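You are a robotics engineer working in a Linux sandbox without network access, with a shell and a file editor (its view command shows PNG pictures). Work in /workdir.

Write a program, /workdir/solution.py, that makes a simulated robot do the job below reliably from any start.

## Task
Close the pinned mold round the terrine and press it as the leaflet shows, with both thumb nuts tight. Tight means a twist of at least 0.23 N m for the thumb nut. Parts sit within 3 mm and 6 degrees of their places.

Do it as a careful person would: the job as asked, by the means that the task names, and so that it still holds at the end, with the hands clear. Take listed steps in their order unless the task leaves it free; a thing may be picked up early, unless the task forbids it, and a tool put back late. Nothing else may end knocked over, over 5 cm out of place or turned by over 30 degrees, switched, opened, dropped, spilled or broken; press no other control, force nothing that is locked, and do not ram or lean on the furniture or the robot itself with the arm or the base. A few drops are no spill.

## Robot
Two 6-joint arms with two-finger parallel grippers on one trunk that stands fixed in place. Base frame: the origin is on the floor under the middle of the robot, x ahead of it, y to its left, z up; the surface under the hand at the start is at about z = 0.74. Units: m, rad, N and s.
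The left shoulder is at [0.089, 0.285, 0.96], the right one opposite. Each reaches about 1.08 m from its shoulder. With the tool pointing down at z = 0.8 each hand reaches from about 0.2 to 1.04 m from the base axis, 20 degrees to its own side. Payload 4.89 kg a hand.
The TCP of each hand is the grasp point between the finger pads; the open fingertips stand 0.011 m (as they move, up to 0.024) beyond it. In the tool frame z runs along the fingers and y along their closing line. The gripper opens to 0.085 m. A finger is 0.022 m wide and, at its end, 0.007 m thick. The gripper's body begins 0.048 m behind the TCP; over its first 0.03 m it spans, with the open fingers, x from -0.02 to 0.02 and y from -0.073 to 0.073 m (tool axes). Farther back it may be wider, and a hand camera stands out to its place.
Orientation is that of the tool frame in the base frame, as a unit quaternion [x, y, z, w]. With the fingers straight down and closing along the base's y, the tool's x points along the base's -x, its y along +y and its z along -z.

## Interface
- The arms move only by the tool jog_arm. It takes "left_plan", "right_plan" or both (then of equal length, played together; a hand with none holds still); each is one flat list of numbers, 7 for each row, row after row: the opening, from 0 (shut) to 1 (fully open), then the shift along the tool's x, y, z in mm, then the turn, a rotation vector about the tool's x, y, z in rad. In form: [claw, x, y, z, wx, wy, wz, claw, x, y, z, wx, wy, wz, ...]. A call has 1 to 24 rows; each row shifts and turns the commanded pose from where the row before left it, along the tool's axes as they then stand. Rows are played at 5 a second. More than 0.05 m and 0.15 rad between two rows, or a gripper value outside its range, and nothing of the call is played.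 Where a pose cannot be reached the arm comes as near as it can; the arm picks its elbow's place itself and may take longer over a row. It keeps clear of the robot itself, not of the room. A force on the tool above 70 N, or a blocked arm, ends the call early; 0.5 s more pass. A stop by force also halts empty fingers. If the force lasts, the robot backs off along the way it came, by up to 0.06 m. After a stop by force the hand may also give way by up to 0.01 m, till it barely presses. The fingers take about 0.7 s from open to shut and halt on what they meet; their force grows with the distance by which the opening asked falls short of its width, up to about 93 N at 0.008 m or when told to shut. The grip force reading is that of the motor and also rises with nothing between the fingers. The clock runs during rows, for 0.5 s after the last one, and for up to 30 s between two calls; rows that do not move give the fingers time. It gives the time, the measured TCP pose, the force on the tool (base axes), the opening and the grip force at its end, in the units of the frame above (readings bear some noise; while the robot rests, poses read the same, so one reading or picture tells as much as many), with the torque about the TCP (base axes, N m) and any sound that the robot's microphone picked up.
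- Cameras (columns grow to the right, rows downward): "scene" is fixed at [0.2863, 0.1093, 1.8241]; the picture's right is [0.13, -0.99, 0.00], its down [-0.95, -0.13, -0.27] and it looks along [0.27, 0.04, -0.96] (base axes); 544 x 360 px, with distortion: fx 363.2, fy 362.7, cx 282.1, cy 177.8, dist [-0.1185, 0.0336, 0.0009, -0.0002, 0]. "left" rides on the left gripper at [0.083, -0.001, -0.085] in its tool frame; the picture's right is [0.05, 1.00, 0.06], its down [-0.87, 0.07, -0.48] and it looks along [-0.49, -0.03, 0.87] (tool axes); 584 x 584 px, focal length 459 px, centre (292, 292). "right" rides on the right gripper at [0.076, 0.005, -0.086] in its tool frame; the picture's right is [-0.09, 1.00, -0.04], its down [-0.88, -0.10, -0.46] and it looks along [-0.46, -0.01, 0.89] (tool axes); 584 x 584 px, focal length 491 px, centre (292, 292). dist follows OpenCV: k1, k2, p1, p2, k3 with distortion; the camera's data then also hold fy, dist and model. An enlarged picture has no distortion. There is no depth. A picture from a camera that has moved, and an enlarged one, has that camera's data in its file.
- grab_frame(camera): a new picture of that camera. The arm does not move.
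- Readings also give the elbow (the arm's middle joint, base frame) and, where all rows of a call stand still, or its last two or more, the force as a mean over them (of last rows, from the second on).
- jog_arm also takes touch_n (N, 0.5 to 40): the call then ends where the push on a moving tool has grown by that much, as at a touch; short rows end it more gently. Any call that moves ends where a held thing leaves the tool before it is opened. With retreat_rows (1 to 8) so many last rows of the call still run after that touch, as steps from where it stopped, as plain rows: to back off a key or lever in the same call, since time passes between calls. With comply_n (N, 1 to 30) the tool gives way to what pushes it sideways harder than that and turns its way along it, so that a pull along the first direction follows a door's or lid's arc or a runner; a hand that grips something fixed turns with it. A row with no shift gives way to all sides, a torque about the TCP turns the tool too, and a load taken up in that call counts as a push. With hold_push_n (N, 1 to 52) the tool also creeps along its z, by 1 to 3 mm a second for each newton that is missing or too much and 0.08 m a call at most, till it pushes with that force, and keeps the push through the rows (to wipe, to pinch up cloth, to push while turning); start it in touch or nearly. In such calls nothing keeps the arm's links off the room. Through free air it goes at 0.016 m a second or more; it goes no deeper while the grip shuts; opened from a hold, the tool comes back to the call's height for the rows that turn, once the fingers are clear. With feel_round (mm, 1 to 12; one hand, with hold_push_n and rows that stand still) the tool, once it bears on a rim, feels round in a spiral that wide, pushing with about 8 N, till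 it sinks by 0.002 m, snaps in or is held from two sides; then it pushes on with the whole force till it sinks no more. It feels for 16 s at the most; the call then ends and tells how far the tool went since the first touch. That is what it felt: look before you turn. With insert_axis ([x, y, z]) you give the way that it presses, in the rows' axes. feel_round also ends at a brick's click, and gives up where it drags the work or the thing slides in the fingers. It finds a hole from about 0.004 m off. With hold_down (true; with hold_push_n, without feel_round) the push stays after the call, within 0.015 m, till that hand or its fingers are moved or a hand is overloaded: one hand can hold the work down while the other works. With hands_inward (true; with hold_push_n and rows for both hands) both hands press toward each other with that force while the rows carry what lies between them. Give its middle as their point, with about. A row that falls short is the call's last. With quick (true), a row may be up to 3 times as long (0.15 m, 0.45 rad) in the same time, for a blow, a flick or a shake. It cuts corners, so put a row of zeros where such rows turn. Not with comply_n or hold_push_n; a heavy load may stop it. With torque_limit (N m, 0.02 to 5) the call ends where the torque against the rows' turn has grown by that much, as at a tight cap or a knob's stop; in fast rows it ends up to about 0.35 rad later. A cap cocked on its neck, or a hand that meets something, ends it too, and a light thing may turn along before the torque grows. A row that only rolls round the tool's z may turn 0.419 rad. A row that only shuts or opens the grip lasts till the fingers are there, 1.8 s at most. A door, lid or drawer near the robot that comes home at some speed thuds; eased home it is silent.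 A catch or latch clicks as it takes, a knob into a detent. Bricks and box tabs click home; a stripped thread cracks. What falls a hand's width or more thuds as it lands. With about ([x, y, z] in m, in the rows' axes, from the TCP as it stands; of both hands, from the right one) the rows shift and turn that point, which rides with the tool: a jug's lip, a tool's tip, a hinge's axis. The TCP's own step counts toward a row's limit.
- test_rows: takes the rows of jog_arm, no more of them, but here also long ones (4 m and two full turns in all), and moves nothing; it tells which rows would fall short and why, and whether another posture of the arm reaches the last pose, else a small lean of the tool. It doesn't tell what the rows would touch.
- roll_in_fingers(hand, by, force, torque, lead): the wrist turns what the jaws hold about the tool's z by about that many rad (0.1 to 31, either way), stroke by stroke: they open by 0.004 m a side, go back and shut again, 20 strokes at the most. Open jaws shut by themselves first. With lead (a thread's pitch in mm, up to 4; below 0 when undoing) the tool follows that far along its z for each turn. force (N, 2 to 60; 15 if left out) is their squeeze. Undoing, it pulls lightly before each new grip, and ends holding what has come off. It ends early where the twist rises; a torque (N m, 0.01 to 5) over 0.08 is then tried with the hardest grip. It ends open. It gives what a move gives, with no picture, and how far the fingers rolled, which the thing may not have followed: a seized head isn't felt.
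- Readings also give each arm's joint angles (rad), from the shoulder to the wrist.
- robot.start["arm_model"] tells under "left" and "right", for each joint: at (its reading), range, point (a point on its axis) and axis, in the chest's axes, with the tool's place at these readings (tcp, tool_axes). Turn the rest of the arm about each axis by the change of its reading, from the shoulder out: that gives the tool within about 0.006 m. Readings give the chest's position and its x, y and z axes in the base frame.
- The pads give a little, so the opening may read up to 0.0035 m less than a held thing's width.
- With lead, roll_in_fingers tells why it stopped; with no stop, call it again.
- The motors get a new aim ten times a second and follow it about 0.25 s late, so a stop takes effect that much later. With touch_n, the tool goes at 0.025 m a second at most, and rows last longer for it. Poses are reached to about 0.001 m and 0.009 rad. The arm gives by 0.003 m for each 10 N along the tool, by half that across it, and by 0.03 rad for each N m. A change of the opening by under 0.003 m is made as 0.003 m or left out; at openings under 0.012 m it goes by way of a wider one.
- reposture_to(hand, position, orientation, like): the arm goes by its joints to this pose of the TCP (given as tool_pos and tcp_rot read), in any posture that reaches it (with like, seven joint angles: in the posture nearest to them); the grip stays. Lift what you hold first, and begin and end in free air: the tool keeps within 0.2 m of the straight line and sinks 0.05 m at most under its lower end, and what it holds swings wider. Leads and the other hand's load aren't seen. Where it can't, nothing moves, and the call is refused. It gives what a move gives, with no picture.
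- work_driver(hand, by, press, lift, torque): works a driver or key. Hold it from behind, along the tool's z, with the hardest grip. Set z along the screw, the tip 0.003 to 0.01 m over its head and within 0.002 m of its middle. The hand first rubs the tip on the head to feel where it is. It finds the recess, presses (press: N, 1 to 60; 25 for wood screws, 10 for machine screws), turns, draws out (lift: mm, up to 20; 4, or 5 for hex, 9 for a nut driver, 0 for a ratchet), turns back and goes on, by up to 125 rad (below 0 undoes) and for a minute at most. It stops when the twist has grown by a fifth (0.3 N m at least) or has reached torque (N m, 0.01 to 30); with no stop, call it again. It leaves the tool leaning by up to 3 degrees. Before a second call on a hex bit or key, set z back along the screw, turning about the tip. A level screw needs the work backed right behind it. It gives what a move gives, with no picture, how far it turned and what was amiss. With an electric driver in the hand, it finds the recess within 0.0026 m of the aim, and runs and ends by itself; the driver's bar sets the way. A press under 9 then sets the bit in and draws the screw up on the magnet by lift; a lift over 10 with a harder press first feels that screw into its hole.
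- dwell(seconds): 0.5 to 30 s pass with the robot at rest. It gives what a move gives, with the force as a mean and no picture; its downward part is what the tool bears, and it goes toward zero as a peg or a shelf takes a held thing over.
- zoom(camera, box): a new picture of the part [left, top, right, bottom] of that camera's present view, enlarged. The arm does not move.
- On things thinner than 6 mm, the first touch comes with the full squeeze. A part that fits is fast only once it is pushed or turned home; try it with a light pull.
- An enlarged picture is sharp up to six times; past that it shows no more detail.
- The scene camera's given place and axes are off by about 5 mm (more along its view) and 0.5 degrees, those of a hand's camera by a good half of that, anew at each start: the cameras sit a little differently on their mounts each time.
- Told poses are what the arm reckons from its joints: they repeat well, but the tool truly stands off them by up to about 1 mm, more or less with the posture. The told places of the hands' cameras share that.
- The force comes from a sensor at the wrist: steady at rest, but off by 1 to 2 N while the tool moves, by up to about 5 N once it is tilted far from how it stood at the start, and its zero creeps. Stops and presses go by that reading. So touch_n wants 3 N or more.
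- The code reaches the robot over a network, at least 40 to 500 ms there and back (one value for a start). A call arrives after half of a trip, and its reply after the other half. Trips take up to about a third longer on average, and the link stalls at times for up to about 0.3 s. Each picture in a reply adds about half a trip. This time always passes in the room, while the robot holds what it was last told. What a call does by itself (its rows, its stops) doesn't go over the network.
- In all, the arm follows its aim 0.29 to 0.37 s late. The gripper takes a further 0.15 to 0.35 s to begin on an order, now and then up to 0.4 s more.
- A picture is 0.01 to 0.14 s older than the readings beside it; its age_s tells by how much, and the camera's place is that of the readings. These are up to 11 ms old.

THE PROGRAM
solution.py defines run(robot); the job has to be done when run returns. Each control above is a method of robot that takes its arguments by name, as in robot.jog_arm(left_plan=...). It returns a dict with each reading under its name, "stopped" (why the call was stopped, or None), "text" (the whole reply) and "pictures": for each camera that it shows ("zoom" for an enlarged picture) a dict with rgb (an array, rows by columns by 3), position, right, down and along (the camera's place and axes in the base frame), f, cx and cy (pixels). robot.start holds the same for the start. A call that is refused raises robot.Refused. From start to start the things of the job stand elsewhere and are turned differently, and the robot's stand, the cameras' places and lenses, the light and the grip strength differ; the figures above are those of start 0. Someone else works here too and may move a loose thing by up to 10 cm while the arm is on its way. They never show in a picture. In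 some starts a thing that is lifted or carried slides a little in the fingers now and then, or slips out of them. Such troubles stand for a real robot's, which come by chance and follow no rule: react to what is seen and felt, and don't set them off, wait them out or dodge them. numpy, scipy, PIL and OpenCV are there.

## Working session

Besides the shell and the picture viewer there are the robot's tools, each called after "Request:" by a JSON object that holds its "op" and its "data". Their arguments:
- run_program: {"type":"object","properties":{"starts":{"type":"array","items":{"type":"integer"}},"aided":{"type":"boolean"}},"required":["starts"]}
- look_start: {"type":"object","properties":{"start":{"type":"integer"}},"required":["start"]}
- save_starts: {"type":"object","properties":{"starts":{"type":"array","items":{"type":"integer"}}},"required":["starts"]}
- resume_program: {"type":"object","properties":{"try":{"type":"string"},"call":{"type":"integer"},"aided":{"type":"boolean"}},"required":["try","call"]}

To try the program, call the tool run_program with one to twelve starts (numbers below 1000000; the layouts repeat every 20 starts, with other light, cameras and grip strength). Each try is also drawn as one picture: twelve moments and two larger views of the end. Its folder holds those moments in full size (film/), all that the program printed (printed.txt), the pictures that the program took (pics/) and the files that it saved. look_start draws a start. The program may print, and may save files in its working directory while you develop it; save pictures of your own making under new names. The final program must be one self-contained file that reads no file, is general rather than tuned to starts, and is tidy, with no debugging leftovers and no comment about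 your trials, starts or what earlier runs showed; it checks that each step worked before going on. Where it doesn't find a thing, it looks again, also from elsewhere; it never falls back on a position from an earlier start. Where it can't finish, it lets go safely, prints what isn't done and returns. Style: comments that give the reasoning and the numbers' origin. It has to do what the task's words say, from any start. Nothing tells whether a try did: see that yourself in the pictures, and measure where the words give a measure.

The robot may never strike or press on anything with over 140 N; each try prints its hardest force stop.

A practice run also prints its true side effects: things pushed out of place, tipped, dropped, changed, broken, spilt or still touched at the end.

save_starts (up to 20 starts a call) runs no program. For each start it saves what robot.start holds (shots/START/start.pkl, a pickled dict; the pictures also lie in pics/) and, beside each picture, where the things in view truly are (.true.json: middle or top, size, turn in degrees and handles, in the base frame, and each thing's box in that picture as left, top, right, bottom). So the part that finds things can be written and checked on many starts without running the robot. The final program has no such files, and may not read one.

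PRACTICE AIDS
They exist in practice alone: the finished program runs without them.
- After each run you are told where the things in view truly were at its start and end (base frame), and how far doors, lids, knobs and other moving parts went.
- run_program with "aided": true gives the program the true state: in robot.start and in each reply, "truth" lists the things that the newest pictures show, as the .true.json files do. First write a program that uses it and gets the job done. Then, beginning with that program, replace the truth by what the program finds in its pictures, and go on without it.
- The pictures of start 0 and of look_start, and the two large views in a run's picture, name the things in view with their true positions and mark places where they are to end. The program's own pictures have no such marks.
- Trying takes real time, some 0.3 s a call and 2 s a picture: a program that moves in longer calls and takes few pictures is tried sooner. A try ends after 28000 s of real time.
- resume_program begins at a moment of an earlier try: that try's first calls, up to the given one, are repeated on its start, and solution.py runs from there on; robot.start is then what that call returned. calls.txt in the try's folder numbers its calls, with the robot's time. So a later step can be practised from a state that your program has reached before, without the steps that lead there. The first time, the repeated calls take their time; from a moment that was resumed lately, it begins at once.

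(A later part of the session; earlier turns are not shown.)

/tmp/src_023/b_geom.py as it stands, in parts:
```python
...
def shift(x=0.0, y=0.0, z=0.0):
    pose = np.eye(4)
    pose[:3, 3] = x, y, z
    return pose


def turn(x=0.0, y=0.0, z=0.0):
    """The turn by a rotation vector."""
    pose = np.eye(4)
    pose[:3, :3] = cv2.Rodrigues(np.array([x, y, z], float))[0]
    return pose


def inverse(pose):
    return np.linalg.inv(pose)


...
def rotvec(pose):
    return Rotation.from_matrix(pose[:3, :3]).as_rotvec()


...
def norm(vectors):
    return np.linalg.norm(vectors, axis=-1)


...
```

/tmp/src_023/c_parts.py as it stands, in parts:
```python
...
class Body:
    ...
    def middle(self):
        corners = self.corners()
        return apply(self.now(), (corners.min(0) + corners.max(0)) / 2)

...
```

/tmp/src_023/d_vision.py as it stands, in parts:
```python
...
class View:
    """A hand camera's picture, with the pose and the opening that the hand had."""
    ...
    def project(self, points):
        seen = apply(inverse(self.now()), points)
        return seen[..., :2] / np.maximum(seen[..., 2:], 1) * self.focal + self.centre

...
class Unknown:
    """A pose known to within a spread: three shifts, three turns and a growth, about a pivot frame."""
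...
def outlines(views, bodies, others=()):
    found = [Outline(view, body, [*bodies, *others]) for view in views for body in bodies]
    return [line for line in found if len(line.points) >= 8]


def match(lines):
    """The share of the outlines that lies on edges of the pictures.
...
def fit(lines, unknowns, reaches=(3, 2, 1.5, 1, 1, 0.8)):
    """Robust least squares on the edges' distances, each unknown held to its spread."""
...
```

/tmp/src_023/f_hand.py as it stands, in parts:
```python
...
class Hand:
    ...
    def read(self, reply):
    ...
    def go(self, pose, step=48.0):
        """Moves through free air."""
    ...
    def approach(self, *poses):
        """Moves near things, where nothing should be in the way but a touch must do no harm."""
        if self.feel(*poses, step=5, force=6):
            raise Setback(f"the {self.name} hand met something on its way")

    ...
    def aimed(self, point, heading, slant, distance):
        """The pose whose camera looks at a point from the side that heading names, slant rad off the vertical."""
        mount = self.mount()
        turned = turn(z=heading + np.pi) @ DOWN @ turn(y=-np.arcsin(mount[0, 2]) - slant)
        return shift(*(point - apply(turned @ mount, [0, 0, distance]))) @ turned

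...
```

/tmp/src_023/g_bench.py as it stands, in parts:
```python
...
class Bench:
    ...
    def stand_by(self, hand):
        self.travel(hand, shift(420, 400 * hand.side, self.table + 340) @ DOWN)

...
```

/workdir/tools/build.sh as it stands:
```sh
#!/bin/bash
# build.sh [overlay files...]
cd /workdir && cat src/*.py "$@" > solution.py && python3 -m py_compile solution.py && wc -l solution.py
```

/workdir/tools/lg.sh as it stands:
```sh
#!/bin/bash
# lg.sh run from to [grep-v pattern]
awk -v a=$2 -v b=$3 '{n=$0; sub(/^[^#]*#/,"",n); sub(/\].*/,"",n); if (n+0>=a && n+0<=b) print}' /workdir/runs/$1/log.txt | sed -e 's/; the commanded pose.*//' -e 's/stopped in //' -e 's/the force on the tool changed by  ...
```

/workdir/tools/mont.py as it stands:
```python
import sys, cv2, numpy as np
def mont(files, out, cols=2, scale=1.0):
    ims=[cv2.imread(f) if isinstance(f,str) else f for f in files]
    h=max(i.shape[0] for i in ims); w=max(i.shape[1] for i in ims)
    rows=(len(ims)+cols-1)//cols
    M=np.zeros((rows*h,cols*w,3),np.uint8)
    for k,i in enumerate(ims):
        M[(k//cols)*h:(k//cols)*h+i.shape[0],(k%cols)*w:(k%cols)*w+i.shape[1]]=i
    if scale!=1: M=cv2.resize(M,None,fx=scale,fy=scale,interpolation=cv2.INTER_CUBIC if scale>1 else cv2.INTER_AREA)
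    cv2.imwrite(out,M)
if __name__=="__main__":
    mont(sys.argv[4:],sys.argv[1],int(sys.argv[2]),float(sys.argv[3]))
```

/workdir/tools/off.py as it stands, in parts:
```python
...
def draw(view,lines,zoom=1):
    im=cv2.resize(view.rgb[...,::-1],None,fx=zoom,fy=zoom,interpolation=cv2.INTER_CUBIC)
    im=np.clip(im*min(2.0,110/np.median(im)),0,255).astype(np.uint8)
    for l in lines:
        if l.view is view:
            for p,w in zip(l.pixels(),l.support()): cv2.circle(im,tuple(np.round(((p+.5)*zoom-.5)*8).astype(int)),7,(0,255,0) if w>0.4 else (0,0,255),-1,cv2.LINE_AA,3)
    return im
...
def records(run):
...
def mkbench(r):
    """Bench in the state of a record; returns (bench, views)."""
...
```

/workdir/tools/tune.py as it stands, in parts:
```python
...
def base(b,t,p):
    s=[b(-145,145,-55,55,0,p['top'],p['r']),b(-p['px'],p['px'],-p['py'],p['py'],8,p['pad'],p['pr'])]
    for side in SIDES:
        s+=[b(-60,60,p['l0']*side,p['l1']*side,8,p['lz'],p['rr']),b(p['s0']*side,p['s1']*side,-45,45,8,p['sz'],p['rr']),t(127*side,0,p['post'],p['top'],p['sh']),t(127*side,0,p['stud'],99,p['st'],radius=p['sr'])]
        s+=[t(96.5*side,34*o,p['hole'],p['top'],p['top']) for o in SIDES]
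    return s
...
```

View /workdir/v/a.png

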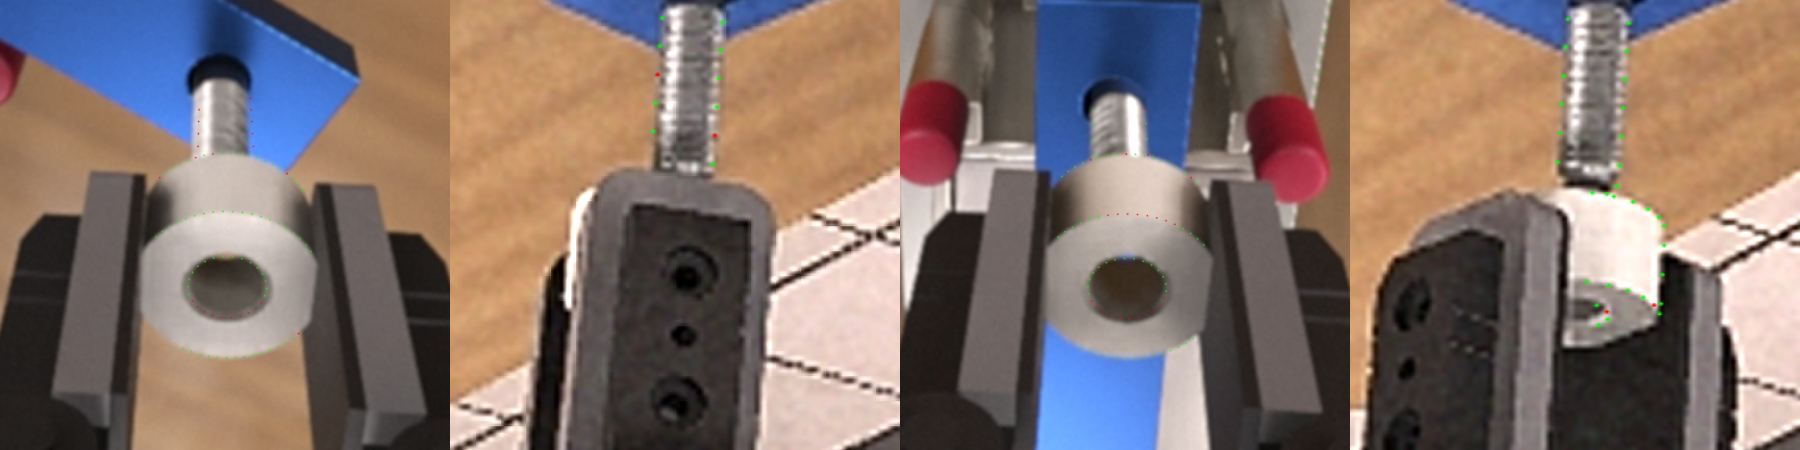

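```bash
cd /workdir && export OMP_NUM_THREADS=1; cat > /tmp/w.py <<'E'
exec(open('/workdir/tools/off.py').read())
def f(P): return np.r_[P[:3,3],1000*rotvec(P)].round(1)
for run in sys.argv[1:]:
    r=[x for x in records(run) if x['tag']=='cal'][0]
    print(run[4:],'tilt',(1000*r['base'][:2,2]).round(1),*[f(inverse(t)@m) for t,m in zip(r['told'],r['mounts'])],'err',np.array([norm(f(inverse(shift(z=450))@v['error']@shift(z=450))*[1,1,1,.6,.6,.6]) for v in r['views']]).round(1))
    if '62' in run:
        for v in r['views']: print('   ',v['h'],f(inverse(shift(z=450))@v['error']@shift(z=450)))
E
python3 /tmp/w.py $(ls runs | grep ^023) 022_start2 015_start42| sed 's/  */ /g'
```

```text
start56 tilt [0.4 0.1] [-1.2 -1.5 1.4 1.1 4.5 -1.2] [ 0.3 0.3 8.5 -3.3 -3.6 -1.8] err [0.5 0.3 0.3 0.3 0.3 0.3]
start60 tilt [ 0.1 -0.7] [-0.4 -4.1 -6.3 3.7 0.3 -0.3] [ 1.1 -1.2 1.5 0.6 -4.1 -0.8] err [0.3 0.6 0.2 0.2 0.5 0.3]
start61 tilt [ 0. -0.4] [ 1.6 -2.4 -0.2 4.1 0.8 1.3] [ 2.1 1.7 3.7 -4.4 -1.6 -1.9] err [0.5 0.3 0.5 0.6 0.3 0.3]
start62 tilt [-0.8 -2.8] [ 0.1 -2. 0.6 3.4 1.9 -7.3] [ 0.8 2.4 -0.2 -0. 1.4 -5.3] err [3.4 0.5 1.5 1.1 1.1 2.3]
 left [-0.2 -3.4 0.1 0.4 -0.1 -0.3]
 left [ 0.3 0.2 0.1 -0.2 0.2 0.6]
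 right [ 1.5 0.2 0. -0.1 0.2 0.2]
 right [-1.1 0.2 0.2 -0. -0.1 -0.1]
 right [-0.9 -0.6 0.1 -0.1 0.3 -0.3]
 left [ 0.3 2.2 -0.1 -1.1 -0.3 -0.1]
start63 tilt [-1.2 -1. ] [ 1.4 -0.4 -1. -0.9 3.4 7. ] [ 0.1 -0.5 -5.4 3.8 -6.5 4.6] err [0.8 0.8 0.6 0.5 0.5 0.5]
start64 tilt [-0.8 -0.1] [-1.6 1.2 5.6 -0.4 7.8 -5.5] [ 0.4 -0.7 2. -4.8 0. -3.1] err [0.5 0.5 0.8 0.4 1.2 0.2]
start65 tilt [ 0.9 -1.2] [-0.2 -1.4 -1.8 -1. -1.5 -0.4] [ 2.1 1.1 -4.7 -1.3 -2. -0.9] err [0.5 0.4 0.3 0.6 0.6 0.4]
start73 tilt [-0.2 -0.3] [ 2.1 1.3 -6.5 -2. 6. 1.3] [-0.5 2.6 7.8 4.3 -1.8 -3.7] err [0.3 0.7 0.3 0.4 0.4 0.4]
start2 tilt [ 0.2 -0.9] [ 0.2 -1. 1.5 0.2 -1.6 -1.8] [ 3.1 -0.7 0.6 -3.9 3.3 -1.9] err [0.2 0.2 0.3 0.1 0.3 0.3]
start42 tilt [ 0.1 -0.3] [ 0.3 -2.2 3.2 -2.9 2. 4.4] [-1. 1.7 0.5 0.5 -3.1 1. ] err [0.2 0.4 0.5 0.7 0.5 0.6]
```

```bash
cd /workdir && export OMP_NUM_THREADS=1; cat > /tmp/w.py <<'E'
exec(open('/workdir/tools/off.py').read())
r=[x for x in records('023_start62') if x['tag']=='cal'][0]; B,views=mkbench(r); ims=[]
for i,v in enumerate(views):
    E=v.error(); m0=match(outlines([v],[B.base]))
    if i in (0,1): L=outlines([v],[B.base]); im=draw(v,L,2); c=v.project(B.base.middle())*2; ims.append(cv2.getRectSubPix(im,(760,760),tuple(c)))
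    res=[]
    for dy in (-4,0,4):
        v.error=Unknown(np.eye(4),[10,10,10,.02,.02,.02],shift(z=450)); v.error.offset[1]=dy; L=outlines([v],[B.base]); fit(L,[v.error]); res.append((round(match(L),2),(v.error.offset[:6]*[1,1,1,1e3,1e3,1e3]).round(1)))
    print(i,v.hand.name,round(m0,2),*res, v.tool[:3,3].round())
cv2.imwrite('v/a.png',np.hstack(ims))
E
python3 /tmp/w.py | sed 's/  */ /g;s/array//g'; tools/lg.sh 023_start62 52 65 "CAL" | cut -c1-100 | head -8
```

```text
0 left 0.68 (0.72, ([-0.2, -3.6, -0. , 10.1, -0.9, -2.1])) (0.65, ([ 0.2, -2.9, -1.1, 10.8, 3.2, -0.2])) (0.26, ([ 0.3, 3.6, -1.7, 3.7, -8.8, -6.5])) [ 394. -102. 1096.]
1 left 0.69 (0.61, ([-0.1, -0.6, -1.8, -2.4, 3.1, 2.9])) (0.71, ([ 0.3, 0.2, 0.3, -2. , 6.6, 3.5])) (0.49, ([ -0.5, 2.4, 0.1, 15.1, 4.3, -12.2])) [ 589. -74. 1096.]
2 right 0.85 (0.48, ([ 0.4, -2.4, -0.1, 4.2, 9.1, 6.3])) (0.86, ([ 1.6, 0.2, 0.1, -1. , 2.8, 0.7])) (0.46, ([ 0.9, 3.1, -2.6, 3.4, 7.6, 1.9])) [ 403. -69. 1112.]
3 right 0.82 (0.5, ([ -0.5, -2.9, 3. , -9.5, -11.6, -2.2])) (0.82, ([-1.2, 0.2, 0.5, -0.3, -1.9, -0.2])) (0.55, ([ -0.9, 2.4, 0.3, -26.7, 1.5, 3.6])) [ 581. -114. 1111.]
4 right 0.77 (0.37, ([-1.1, -3. , -2.8, 3.4, 7.8, -1. ])) (0.78, ([-1.2, -0.6, -0.3, -1.1, 3. , 0.6])) (0.43, ([-0.3, 3.6, 2.5, 1.2, 4.1, 5.2])) [ 686. -329. 1097.]
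5 left 0.65 (0.33, ([ 0.1, -3.4, -2.1, -2.4, 2.5, 0.2])) (0.67, ([ 0.3, 2.1, -0.8, -4.5, -2.7, 0.6])) (0.66, ([ 0.4, 2.2, -0.7, -3.9, -2.5, -0.2])) [ 397. 197. 1083.]
[#52] go r [686 -329 1098] err [-0.4 0.5 -0.6] [-1 5 6] F [1.3 -2.3 -3.4] w 85.3 
[#53] go l [393 -101 1093] err [0.3 0.6 -3.1] [10 -4 0] F [0.3 -0.6 0.3] w 85.3 
[#54] go l [394 -102 1096] err [1.4 -0.1 -0.3] [1 2 2] F [0 0.6 -0.2] w 85.3 
[#56] go l [589 -74 1096] err [-1.1 0.2 0 ] [-8 2 -3] F [-0.1 0.1 0.4] w 85.3 
[#59] go l [396 198 1083] err [-0.3 -0.3 -0.3] [-2 -2 1] F [-1.4 -1.5 -1.7] w 85.3 
[#60] go r [403 -69 1112] err [0.9 0.5 -0.1] [-3 -5 -4] F [-0.1 0 0.1] w 85.3 
[#62] go r [581 -115 1111] err [0.6 -0.1 -0.6] [3 1 -1] F [-0.1 -0.1 -0.2] w 85.3 
[#65] go r [687 -329 1098] err [-0.1 0.4 -0.1] [5 -2 -1] F [1.8 -1.7 -3.7] w 85.3 
```

```bash
cd /workdir && cat > exp/settle.py <<'E'

def run(robot):
    np.set_printoptions(precision=1, suppress=True, linewidth=200)
    B = Bench(robot); h = B.hands[0]; B.stand_by(B.hands[1]); mid = np.array([493., -95, 795])
    def f(P): return np.r_[P[:3, 3], 1000 * rotvec(P)]
    def shots(tag):
        t0 = robot.start and h.pose.copy(); out = []
        for i in range(3):
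            if i == 2: robot.dwell(seconds=1.5)
            r = robot.zoom(camera='left', box=[0, 0, 584, 584]); out.append((View(r['pictures']['zoom'], h), r['pictures']['zoom'].get('age_s'), r.get('t')))
        g = [np.float32(v.rgb[40:296, 164:420, 1]) for v, _, _ in out]; W = cv2.createHanningWindow((256, 256), cv2.CV_32F)
        print(tag, 'reply', f(inverse(out[2][0].tool) @ t0), *[f"| age {out[i][1]} told {f(inverse(out[2][0].tool) @ out[i][0].tool)} px {np.array(cv2.phaseCorrelate(g[i].copy(), g[2].copy(), W)[0])}" for i in range(2)])
    for heading in (3.6, 0.5, 3.6):
        pose = max([h.aimed(mid, heading, s, 430) for s in (0.4, 0.2, 0, -0.2)], key=h.reaches)
        h.go(pose); shots('big')
        h.go(shift(z=3) @ pose @ turn(x=0.01)); shots('small')
    for z in (-30, -50):
        h.approach(shift(z=z) @ pose); shots('feel')
E
tools/build.sh exp/settle.py; python3 - <<'E'
exec(open('/workdir/tools/off.py').read())
for run in ['023_start62','023_start63','023_start64','023_start60']:
    r=[x for x in records(run) if x['tag']=='cal'][0]; print(run,[v['pic'].get('age_s') for v in r['views']])
E
sed -n '53,60p' runs/023_start62/calls.txt | cut -c1-80
```

```text
1702 solution.py
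023_start62 [0.053, 0.021, 0.036, 0.027, 0.038, 0.022]
023_start63 [0.083, 0.099, 0.085, 0.084, 0.079, 0.069]
023_start64 [0.019, 0.04, 0.04, 0.045, 0.043, 0.032]
023_start60 [0.032, 0.04, 0.038, 0.048, 0.024, 0.041]
53 72.0 s jog_arm
54 73.1 s jog_arm
55 73.3 s zoom
56 78.7 s jog_arm
57 78.9 s zoom
58 79.2 s zoom
59 82.5 s jog_arm
60 87.2 s jog_arm
```

Request:
{"op": "run_program", "data": {"starts": [62], "aided": true}}

```text
start 62: the program ran to its end; ended at 47 s after 41 calls; force stops 0; side effects: none; picture: runs/024_start62/film.png
truly, at the start (base frame, m): terrine press base middle [0.493, -0.095, 0.815], turned -104.0 degrees; pork terrine middle [0.554, -0.38, 0.77], turned -68.0 degrees; long mold wall middle [0.563, 0.183, 0.776], turned -73.0 degrees; long mold wall middle [0.712, 0.174, 0.776], turned -106.0 degrees; short mold wall middle [0.993, 0.098, 0.776], turned -170.0 degrees; short mold wall middle [0.732, -0.009, 0.776], turned 60.0 degrees; mold pin middle [0.901, -0.091, 0.794], turned -121.0 degrees; mold pin middle [0.881, -0.123, 0.794], turned -121.0 degrees; mold pin middle [0.861, -0.156, 0.794], turned -121.0 degrees; mold pin middle [0.842, -0.189, 0.794], turned -121.0 degrees; pressing plate middle [0.823, -0.517, 0.765], turned 109.0 degrees; press bar middle [0.788, -0.138, 0.752], turned -106.0 degrees; press spacer middle [0.708, -0.139, 0.752], turned -31.0 degrees; press spacer middle [0.746, 0.1, 0.752], turned 19.0 degrees; thumb nut middle [0.651, -0.175, 0.755], turned -137.0 degrees; thumb nut middle [0.746, 0.146, 0.755], turned 6.0 degrees
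truly, at the end (base frame, m): terrine press base middle [0.493, -0.095, 0.815], turned -104.0 degrees; pork terrine middle [0.554, -0.38, 0.77], turned -68.0 degrees; long mold wall middle [0.563, 0.183, 0.776], turned -73.0 degrees; long mold wall middle [0.712, 0.174, 0.776], turned -106.0 degrees; short mold wall middle [0.993, 0.098, 0.776], turned -170.0 degrees; short mold wall middle [0.732, -0.009, 0.776], turned 60.0 degrees; mold pin middle [0.901, -0.091, 0.794], turned -121.0 degrees; mold pin middle [0.881, -0.123, 0.794], turned -121.0 degrees; mold pin middle [0.861, -0.156, 0.794], turned -121.0 degrees; mold pin middle [0.842, -0.189, 0.794], turned -121.0 degrees; pressing plate middle [0.823, -0.517, 0.765], turned 109.0 degrees; press bar middle [0.788, -0.138, 0.752], turned -106.0 degrees; press spacer middle [0.708, -0.139, 0.752], turned -31.0 degrees; press spacer middle [0.746, 0.1, 0.752], turned 19.0 degrees; thumb nut middle [0.651, -0.175, 0.755], turned -137.0 degrees; thumb nut middle [0.746, 0.146, 0.755], turned 6.0 degrees
big reply [ 0.1 -0.1 -0.  -2.3 -1.  -1.2] | age 0.036 told [-0.2  0.1  0.  -1.  -0.9 -0.6] px [0.6 0.5] | age 0.047 told [-0.   0.  -0.  -0.2 -0.1 -0.3] px [0.1 0. ]
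small reply [ 0.4 -0.  -0.  -1.6  2.2  1.7] | age 0.028 told [ 0.  -0.   0.   0.2  0.2  0.2] px [-0.2 -0.1] | age 0.053 told [-0.  -0.  -0.   0.  -0.   0.1] px [-0.  0.]
big reply [ 0.2  0.3  0.1 -2.5 -2.6  3.7] | age 0.023 told [ 0.   0.2  0.1  0.1 -0.3  1.3] px [-0.1 -0.1] | age 0.044 told [-0.   0.1 -0.  -0.1  0.   0.4] px [ 0.  -0.1]
small reply [-0.1  0.3  0.4 -3.3  0.3  1.2] | age 0.048 told [ 0.   0.   0.  -0.   0.1  0. ] px [-0. -0.] | age 0.023 told [-0.  -0.   0.1  0.  -0.   0. ] px [-0.  0.]
big reply [ 0.2 -0.1 -0.  -1.3  1.4 -3.5] | age 0.047 told [-0.   0.1  0.1  0.2 -0.2 -1.5] px [0.1 0.1] | age 0.025 told [-0.   0.1 -0.   0.1  0.  -0.6] px [ 0.1 -0. ]
small reply [ 0.3 -0.2  0.2 -1.6  2.6  0.9] | age 0.03 told [ 0.  -0.  -0.1  0.4  0.1  0.2] px [-0.2  0. ] | age 0.044 told [ 0.  -0.   0.   0.1  0.   0. ] px [-0. -0.]
feel reply [ 0.1 -0.   0.1 -2.8  0.8  0.1] | age 0.05 told [-0.1 -0.  -0.   0.  -0.1  0. ] px [-0.  0.] | age 0.048 told [ 0.  0.  0.  0. -0. -0.] px [0. 0.]
feel reply [-0.1  0.1  0.  -2.1  0.8  0.4] | age 0.036 told [ 0. -0.  0.  0.  0.  0.] px [ 0.  -0.1] | age 0.024 told [-0. -0. -0.  0. -0.  0.] px [0. 0.]
```

```bash
cd /workdir && ls && wc -l src/*.py && diff -r src /tmp/src_023 && echo same && cat tools/build.sh tools/ed.py
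```

```text
__pycache__
data
exp
log.txt
pics
runs
shots
solution.py
src
start0
tools
v
   11 src/a_head.py
  149 src/b_geom.py
  191 src/c_parts.py
  263 src/d_vision.py
   85 src/e_chart.py
  166 src/f_hand.py
  355 src/g_bench.py
  464 src/h_job.py
 1684 total
same
#!/bin/bash
# build.sh [overlay files...]
cd /workdir && cat src/*.py "$@" > solution.py && python3 -m py_compile solution.py && wc -l solution.py
def sub(p,old,new):
    s=open(p).read(); assert s.count(old)==1,(p,old,s.count(old)); open(p,'w').write(s.replace(old,new))
def between(p,a,b,new):
    s=open(p).read(); i=s.index(a); j=s.index(b,i) if b else len(s); open(p,'w').write(s[:i]+new+s[j:])
A,GE,P,V,C,H,G,J=['/workdir/src/'+n+'.py' for n in 'a_head b_geom c_parts d_vision e_chart f_hand g_bench h_job'.split()]
D='/workdir/exp/dev.py'
```

```bash
cd /workdir && cat src/a_head.py src/b_geom.py src/c_parts.py
```

```text
"""Closes the pinned mold round the terrine and presses it, in the leaflet's order."""

import collections
import functools
import itertools

import cv2
import numpy as np
from scipy.spatial import KDTree
from scipy.spatial.transform import Rotation


# ---------------------------------------------------------------------------
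# Poses: 4 x 4 matrices, with all lengths in millimetres
# ---------------------------------------------------------------------------

def shift(x=0.0, y=0.0, z=0.0):
    pose = np.eye(4)
    pose[:3, 3] = x, y, z
    return pose


def turn(x=0.0, y=0.0, z=0.0):
    """The turn by a rotation vector."""
    pose = np.eye(4)
    pose[:3, :3] = cv2.Rodrigues(np.array([x, y, z], float))[0]
    return pose


def inverse(pose):
    return np.linalg.inv(pose)


def apply(pose, points):
    return np.asarray(points, float) @ pose[:3, :3].T + pose[:3, 3]


def rotvec(pose):
    return Rotation.from_matrix(pose[:3, :3]).as_rotvec()


def yaw_of(pose):
    return np.arctan2(pose[1, 0], pose[0, 0])


def tilt_of(pose):
    return np.arccos(np.clip(pose[2, 2], -1, 1))


def wrap(angle, period=2 * np.pi):
    return (angle + period / 2) % period - period / 2


def norm(vectors):
    return np.linalg.norm(vectors, axis=-1)


def unit(vectors):
    return vectors / np.maximum(norm(vectors), 1e-9)[..., None]


def apart(first, second):
    """How far two poses differ, 100 mm from their origins."""
    return norm(apply(first - second, 100 * np.eye(3))).max()


def way_out(tool, height):
    """The shift that lifts the fingers by a height in their pads' plane, or straight up if that plane is nearly level."""
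    closing = tool[:3, 1] * (abs(tool[2, 1]) < 0.75)
    return shift(*height * ([0, 0, 1] - closing[2] * closing) / (1 - closing[2] ** 2))


def stroke(start, end, step):
    """Evenly spread points of a straight edge, each with the edge's direction."""
    count = max(2, int(norm(end - start) / step + 0.37))
    points = start + np.outer((np.arange(count) + 0.5) / count, end - start)
    return points, np.tile(unit(end - start), (count, 1))


class Box:
    """A box between two corners, its edges rounded by a radius."""

    def __init__(self, low, high, radius=0.0, creases=True):
        self.low, self.high = np.minimum(low, high).astype(float), np.maximum(low, high).astype(float)
        self.radius, self.creases = radius, creases
        self.slack = 0.15 + 0.35 * radius

    def edges(self, eye, step):
        """The edges that face an eye. A rounded edge shows where the line of sight grazes it."""
        inner = np.array([self.low + self.radius, self.high - self.radius])
        for axis, side_a, side_b in itertools.product(range(3), (0, 1), (0, 1)):
            a, b = (axis + 1) % 3, (axis + 2) % 3
            ends, outward = inner.copy(), np.zeros(3)
            ends[:, a], ends[:, b] = inner[side_a, a], inner[side_b, b]
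            outward[[a, b]] = 2 * side_a - 1, 2 * side_b - 1
            faces_seen = int(np.sum(((eye - ends[0]) * outward)[[a, b]] > self.radius))
            if faces_seen == 1:
                graze = unit(np.cross(eye - ends[0], ends[1] - ends[0]))
                yield stroke(*(ends + self.radius * graze * np.sign(graze @ outward)), step)
            elif faces_seen == 2 and self.creases:
                yield stroke(*(ends + self.radius * unit(outward)), step)

    def hides(self, points, rays, grow):
        """Which rays, each from its point to the eye, pass through the solid."""
        rays = np.where(np.abs(rays) < 1e-9, 1e-9, rays)
        first, second = (self.low - grow - points) / rays, (self.high + grow - points) / rays
        return np.maximum(np.minimum(first, second).max(1), 0) < np.maximum(first, second).min(1)

    def corners(self):
        return np.array(list(itertools.product(*zip(self.low, self.high))))


class Tube:
    """An upright cylinder, with the radii of the bores that show on its ends."""

    def __init__(self, x, y, girth, bottom, top, bores=(), radius=0.0, lobes=0.0):
        self.middle, self.girth, self.bottom, self.top = np.array([x, y], float), girth, bottom, top
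        self.bores, self.radius, self.lobes = bores, radius, lobes
        self.slack = 0.15 + 0.35 * radius + lobes * girth
        self.low, self.high = np.append(self.middle - girth, bottom), np.append(self.middle + girth, top)

    def ring(self, girth, z, step):
        count = max(12, int(2 * np.pi * girth / step * 1.5 + 0.37))
        angle = np.arange(count) * 2 * np.pi / count
        outward = np.stack([np.cos(angle), np.sin(angle), 0 * angle], 1)
        points = np.append(self.middle, z) + outward * (girth * (1 + self.lobes * np.cos(6 * angle)))[:, None]
        return points, unit(np.roll(points, -1, 0) - np.roll(points, 1, 0)), outward

    def edges(self, eye, step):
        for z, up in ((self.top, 1), (self.bottom, -1)):
            end_seen = (eye[2] - z) * up > 0
            points, along, outward = self.ring(self.girth - self.radius, z - up * self.radius, step)
            side_seen = np.sum((eye - points) * outward, 1) > 0
            keep = side_seen != end_seen if self.radius else side_seen | end_seen
            graze = unit(np.cross(eye - points, along))
            graze *= np.sign(np.sum(graze * (outward + [0, 0, up]), 1))[:, None]
            if end_seen or self.top > self.bottom:
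                yield (points + self.radius * graze)[keep], along[keep]
            for bore in self.bores if end_seen else ():
                yield self.ring(bore, z, step)[:2]
        if self.top > self.bottom:
            across = unit(np.cross(eye - np.append(self.middle, 0), [0, 0, 1]))
            rim = self.ring(self.girth, 0, 1.0)[0]
            for foot in rim[[np.argmin(rim @ across), np.argmax(rim @ across)]]:
                yield stroke(foot + [0, 0, self.bottom + self.radius], foot + [0, 0, self.top - self.radius], step)

    def hides(self, points, rays, grow):
        rays = np.where(np.abs(rays) < 1e-9, 1e-9, rays)
        off, flat = points[:, :2] - self.middle, rays[:, :2]
        square = np.sum(flat * flat, 1)
        nearest = -np.sum(off * flat, 1) / square
        chord = nearest ** 2 - (np.sum(off * off, 1) - (self.girth + grow) ** 2) / square
        half = np.sqrt(np.maximum(chord, 0))
        ends = (np.array([[self.bottom - grow], [self.top + grow]]) - points[:, 2]) / rays[:, 2]
        enter = np.maximum(np.maximum(nearest - half, ends.min(0)), 0)
        return (enter < np.minimum(nearest + half, ends.max(0))) & (self.top > self.bottom)

    def corners(self):
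        return np.vstack([self.ring(self.girth, z, 8.0)[0] for z in (self.bottom, self.top)])


# ---------------------------------------------------------------------------
# The parts of the press and the gripper, as boxes and cylinders
# ---------------------------------------------------------------------------

SIDES = (1, -1)
DOWN = turn(y=np.pi)

# The proportions were measured in close-ups, on a base 290 mm long. All parts grow
# and shrink with the base, so its measured length gives every other size.
PLATE_TOP, PAD_TOP, WALL_HEIGHT, TERRINE_HEIGHT = 10.0, 16.0, 62.0, 48.0
HOLE_X, HOLE_Y, POST_X, SHOULDER, STUD_TOP = 96.5, 34.0, 127.0, 102.0, 142.0
PIN_SHAFT, PIN_HEAD, BAR_HEIGHT, SPACER_HEIGHT, NUT_HEIGHT = 68.0, 18.0, 12.0, 12.0, 17.0
RACK_TOP, RACK_FLOOR, RACK_HOLES = 35.0, 6.0, (-60.0, -20.0, 20.0, 60.0)

# The leaflet's steps, in its order: each part with its seats in the base's frame.
ENDS = (np.eye(4), turn(z=np.pi))
SEATS = {
    "terrine": [shift(z=PAD_TOP)],
    "long wall": [end @ shift(0, HOLE_Y, PLATE_TOP) for end in ENDS],
    "short wall": [end @ shift(HOLE_X, 0, PLATE_TOP) for end in ENDS],
    "pin": [end @ shift(HOLE_X, side * HOLE_Y, PLATE_TOP + WALL_HEIGHT - PIN_SHAFT) for side in SIDES for end in ENDS],
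    "plate": [shift(z=PAD_TOP + TERRINE_HEIGHT)],
    "bar": [shift(z=SHOULDER)],
    "spacer": [end @ shift(POST_X, 0, SHOULDER + BAR_HEIGHT) for end in ENDS],
    "nut": [end @ shift(POST_X, 0, SHOULDER + BAR_HEIGHT + SPACER_HEIGHT) for end in ENDS],
}

# How often a part looks the same in one full turn (0: it is round).
SYMMETRY = {"base": 2, "terrine": 2, "long wall": 2, "short wall": 1, "pin": 0, "plate": 2, "bar": 2,
            "spacer": 0, "nut": 6, "rack": 2}

# How parts come to lie on the table: a pin on its head and its tip, a nut on two of its lobes,
# the plate on its edge and its rib.
UPRIGHT, ON_SIDE, ON_FRONT, ON_BACK = np.eye(4), turn(x=np.pi / 2), turn(y=np.pi / 2), turn(y=-np.pi / 2)
FALLEN = {"long wall": [ON_SIDE], "short wall": [ON_FRONT, ON_BACK, DOWN], "pin": [turn(y=np.arccos(4.4 / PIN_SHAFT))],
          "plate": [turn(x=np.arctan2(30, -23))], "bar": [ON_SIDE], "spacer": [ON_FRONT],
          "nut": [ON_FRONT @ turn(z=np.pi / 6), DOWN]}


def slants(kind):
    """How a part may lie on or against other things, in steps that a fit can bridge."""
    steps = np.radians(np.arange(0, 181, 15))
    if kind == "short wall":
        rests, tilts = (UPRIGHT, ON_FRONT, ON_BACK, ON_SIDE, inverse(ON_SIDE)), (0, -0.26, 0.26)
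        return [turn(x, y) @ rest for rest in rests for x in tilts for y in tilts]
    if SYMMETRY[kind] == 2:
        return [turn(y=pitch) @ turn(x=roll) for roll in steps[:10] for pitch in (0, -0.1, 0.1)]
    return [turn(y=tilt) @ turn(z=np.pi / 6 * (kind == "nut")) for tilt in steps]


def make_shapes(size):
    """Each part stands on z = 0, its length along x. A short wall has its knuckles on the y axis."""

    def box(x0, x1, y0, y1, z0, z1, radius=0.3, creases=True):
        return Box(size * np.array([x0, y0, z0]), size * np.array([x1, y1, z1]), size * radius, creases)

    def tube(x, y, girth, z0, z1, bores=(), radius=0.0, lobes=0.0):
        return Tube(*size * np.array([x, y, girth, z0, z1]), size * np.array(bores), size * radius, lobes)

    base = [box(-145, 145, -55, 55, 0, 9.6, 0), box(-84.5, 84.5, -31.5, 31.5, 8, PAD_TOP, 0.6)]
    long_wall = [box(-88.9, 88.9, -1.8, 1.8, 0, WALL_HEIGHT, 0)]
    short_wall = [box(-11.1, -7.5, -31.3, 31.3, 0, WALL_HEIGHT), box(-8.5, 6.3, -20, 20, 0, 3)]
    bar = [box(-145, 145, -12, 12, 0, BAR_HEIGHT, 1.2)]
    for side in SIDES:
        base += [box(-60, 60, 37 * side, 40.4 * side, 8, 13.5, 0),
                 box(104.5 * side, 108.3 * side, -45, 45, 8, 13.5, 0),
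                 tube(POST_X * side, 0, 7.9, PLATE_TOP, SHOULDER),
                 tube(POST_X * side, 0, 3.9, SHOULDER - 3, STUD_TOP, radius=1.2)]
        base += [tube(HOLE_X * side, HOLE_Y * other, 3.2, PLATE_TOP, PLATE_TOP) for other in SIDES]
        long_wall += [tube(HOLE_X * side, 0, 7, 0, 30.5, [4.2])]
        short_wall += [tube(0, HOLE_Y * side, 7, 31, WALL_HEIGHT, [4.2]),
                       box(-8.5, 1.7, 25 * side, 28.5 * side, 31, WALL_HEIGHT)]
        bar += [tube(POST_X * side, 0, 4.4, BAR_HEIGHT, BAR_HEIGHT)]
    return {
        "base": base, "long wall": long_wall, "short wall": short_wall, "bar": bar,
        "terrine": [box(-82.5, 82.5, -29, 29, 0, TERRINE_HEIGHT, 6, False)],
        "plate": [box(-84, 84, -31, 31, 0, 8, 0.8), box(-55, 55, -8, 8, 6, 38, 1.5)],
        "pin": [tube(0, 0, 2.5, 0, PIN_SHAFT + 2, radius=0.8),
                tube(0, 0, 6.9, PIN_SHAFT - 0.5, PIN_SHAFT + PIN_HEAD, radius=1.6)],
        "spacer": [tube(0, 0, 11, 0, SPACER_HEIGHT, [4.6])],
        "nut": [tube(0, 0, 16, 6, NUT_HEIGHT, [4.5], lobes=0.055), tube(0, 0, 8.5, 0, 8)],
        "rack": [box(-80, 80, -22, 22, 0, RACK_TOP)],
    }


def fingertip(opening):
    """How far the fingertips stand beyond the TCP: they swing on 57.5 mm links, from 11 to 24 mm."""
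    return np.sqrt(57.5 ** 2 - (opening / 2 - 5.7) ** 2) - 33.1


class Pad(Box):
    """A finger's pad, 22 x 37.5 mm with 5 mm corners at its tip: 1.5 mm of dark rubber on 5.1 mm of grey metal."""

    def __init__(self, opening, side):
        self.tip = fingertip(opening)
        self.layers = side * (opening / 2 + np.array([0, 1.5, 6.6]))
        super().__init__((-11, self.layers[0], self.tip - 37.5), (11, side * (opening / 2 + 7), self.tip))
        self.slack = 3.0

    def edges(self, eye, step):
        """The edges that the hand's own camera sees."""
        (face, seam, back), tip = self.layers, self.tip
        graze = np.array([6, 0, tip - 5]) + 5 * unit(np.array([tip - 5 - eye[2], 0, eye[0] - 6]))
        for ends in ([(-11, face, tip - 37.4), (-11, face, tip - 5)], [(-6, face, tip), (6, face, tip)],
                     [(11, seam, tip - 37.4), (11, seam, tip - 5)], [(11, back, tip - 37.4), (11, back, tip - 5)],
                     [(11, seam, tip - 37.4), (11, back, tip - 37.4)], [graze + (0, face, 0), graze + (0, back, 0)]):
            yield stroke(*np.array(ends), step)


def hand_shapes(opening, camera):
    """The gripper in its tool frame, from the pads up to the wrist, as its side views show it."""
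    tip, half = fingertip(opening), opening / 2
    shapes = [Pad(opening, side) for side in SIDES]
    for side in SIDES:
        shapes += [Box((-8, side * (half + 2), tip - 45), (8, side * (half + 14), tip - 6)),
                   Box((-19.5, side * min(half + 1, max(half - 12, 7)), -70), (19.5, side * (half + 14), tip - 38))]
        for share in np.linspace(0, 1, 5):
            out = (1 - share) * (half + 33) + share * (63 + opening / 8.5)
            low = (1 - share) * (tip - 42) - share * 60
            shapes.append(Box((-13.5, side * half, -100), (13.5, side * out, low)))
    return shapes + [Box((-20, -43, -105), (20, 43, -48)), Box((-56, -18, -122), (-30, 18, -79)),
                     Tube(0, 0, 40, -200, -100), Tube(0, 0, 60, -300, -190),
                     Box(camera + [-18, -16, -32], camera + [24, 16, 5])]


class Body:
    """A thing in the room. Its pose may be a function, to follow what a fit is still working out."""

    def __init__(self, kind, shapes, pose):
        self.kind, self.shapes, self.pose = kind, shapes, pose

    def now(self):
        return self.pose() if callable(self.pose) else self.pose

    def at(self, pose):
        return Body(self.kind, self.shapes, pose)

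    def corners(self):
        return np.vstack([shape.corners() for shape in self.shapes])

    def edges(self, eye, step):
        """The edge points in sight from an eye, in the body's frame, and the edges' directions there."""
        eye = apply(inverse(self.now()), eye)
        pieces = [piece for shape in self.shapes for piece in shape.edges(eye, step)]
        points, along = (np.vstack(column) for column in zip(*pieces))
        hidden = np.zeros(len(points), bool)
        for shape in self.shapes:
            hidden |= shape.hides(points, eye - points, -shape.slack)
        return points[~hidden], along[~hidden]

    def middle(self):
        corners = self.corners()
        return apply(self.now(), (corners.min(0) + corners.max(0)) / 2)

    def resting(self, rest):
        """The body turned as given, and set on z = 0 with its middle over the origin."""
        return self.at(shift(*-self.at(rest).middle()[:2], -apply(rest, self.corners())[:, 2].min()) @ rest)

    def tops(self):
        """Points on all edges that show from straight above, in the room's frame."""
        return apply(self.now(), self.edges(self.middle() + [0, 0, 5000], 3)[0])

    def rims(self, step):
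        """The edges of the body's upper faces, which show from anywhere above, and their directions, in the room's frame."""
        pose, eye = self.now(), self.middle() + [0, 0, 1e5]
        points, along = self.edges(eye, step)
        points, along = apply(pose, points), along @ pose[:3, :3].T
        keep = ~self.hides(points + [0, 0, 7.5], eye, 0.3) & (np.abs(along[:, 2]) < 0.7)
        points, along = points[keep], along[keep]
        if self.kind == "terrine":
            # Its rounded rims are faint, but the streaks of the rashers across its top are not.
            streaks = np.vstack([points * [0.95, share, 1] for share in (0.3, 0.8)])
            points, along = np.vstack([points, streaks]), np.vstack([along, 0 * streaks + [0, 1, 0]])
        return points, along

    def hides(self, points, eye, grow):
        back = inverse(self.now())
        points, eye = apply(back, points), apply(back, eye)
        hidden = np.zeros(len(points), bool)
        for shape in self.shapes:
            hidden |= shape.hides(points, eye - points, grow)
        return hidden

    def lands_on(self, points, gap, start=(0, 0, 1000)):
        """Which points the body passes within a gap of, if it comes down to its pose from that far off."""
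        return self.hides(points - [0, 0, 0.9 * gap], points - start, gap)

    def covers(self, points, grow):
        """Which points lie in or under the body."""
        return self.hides(points, points + [0, 0, 1000], grow)
```

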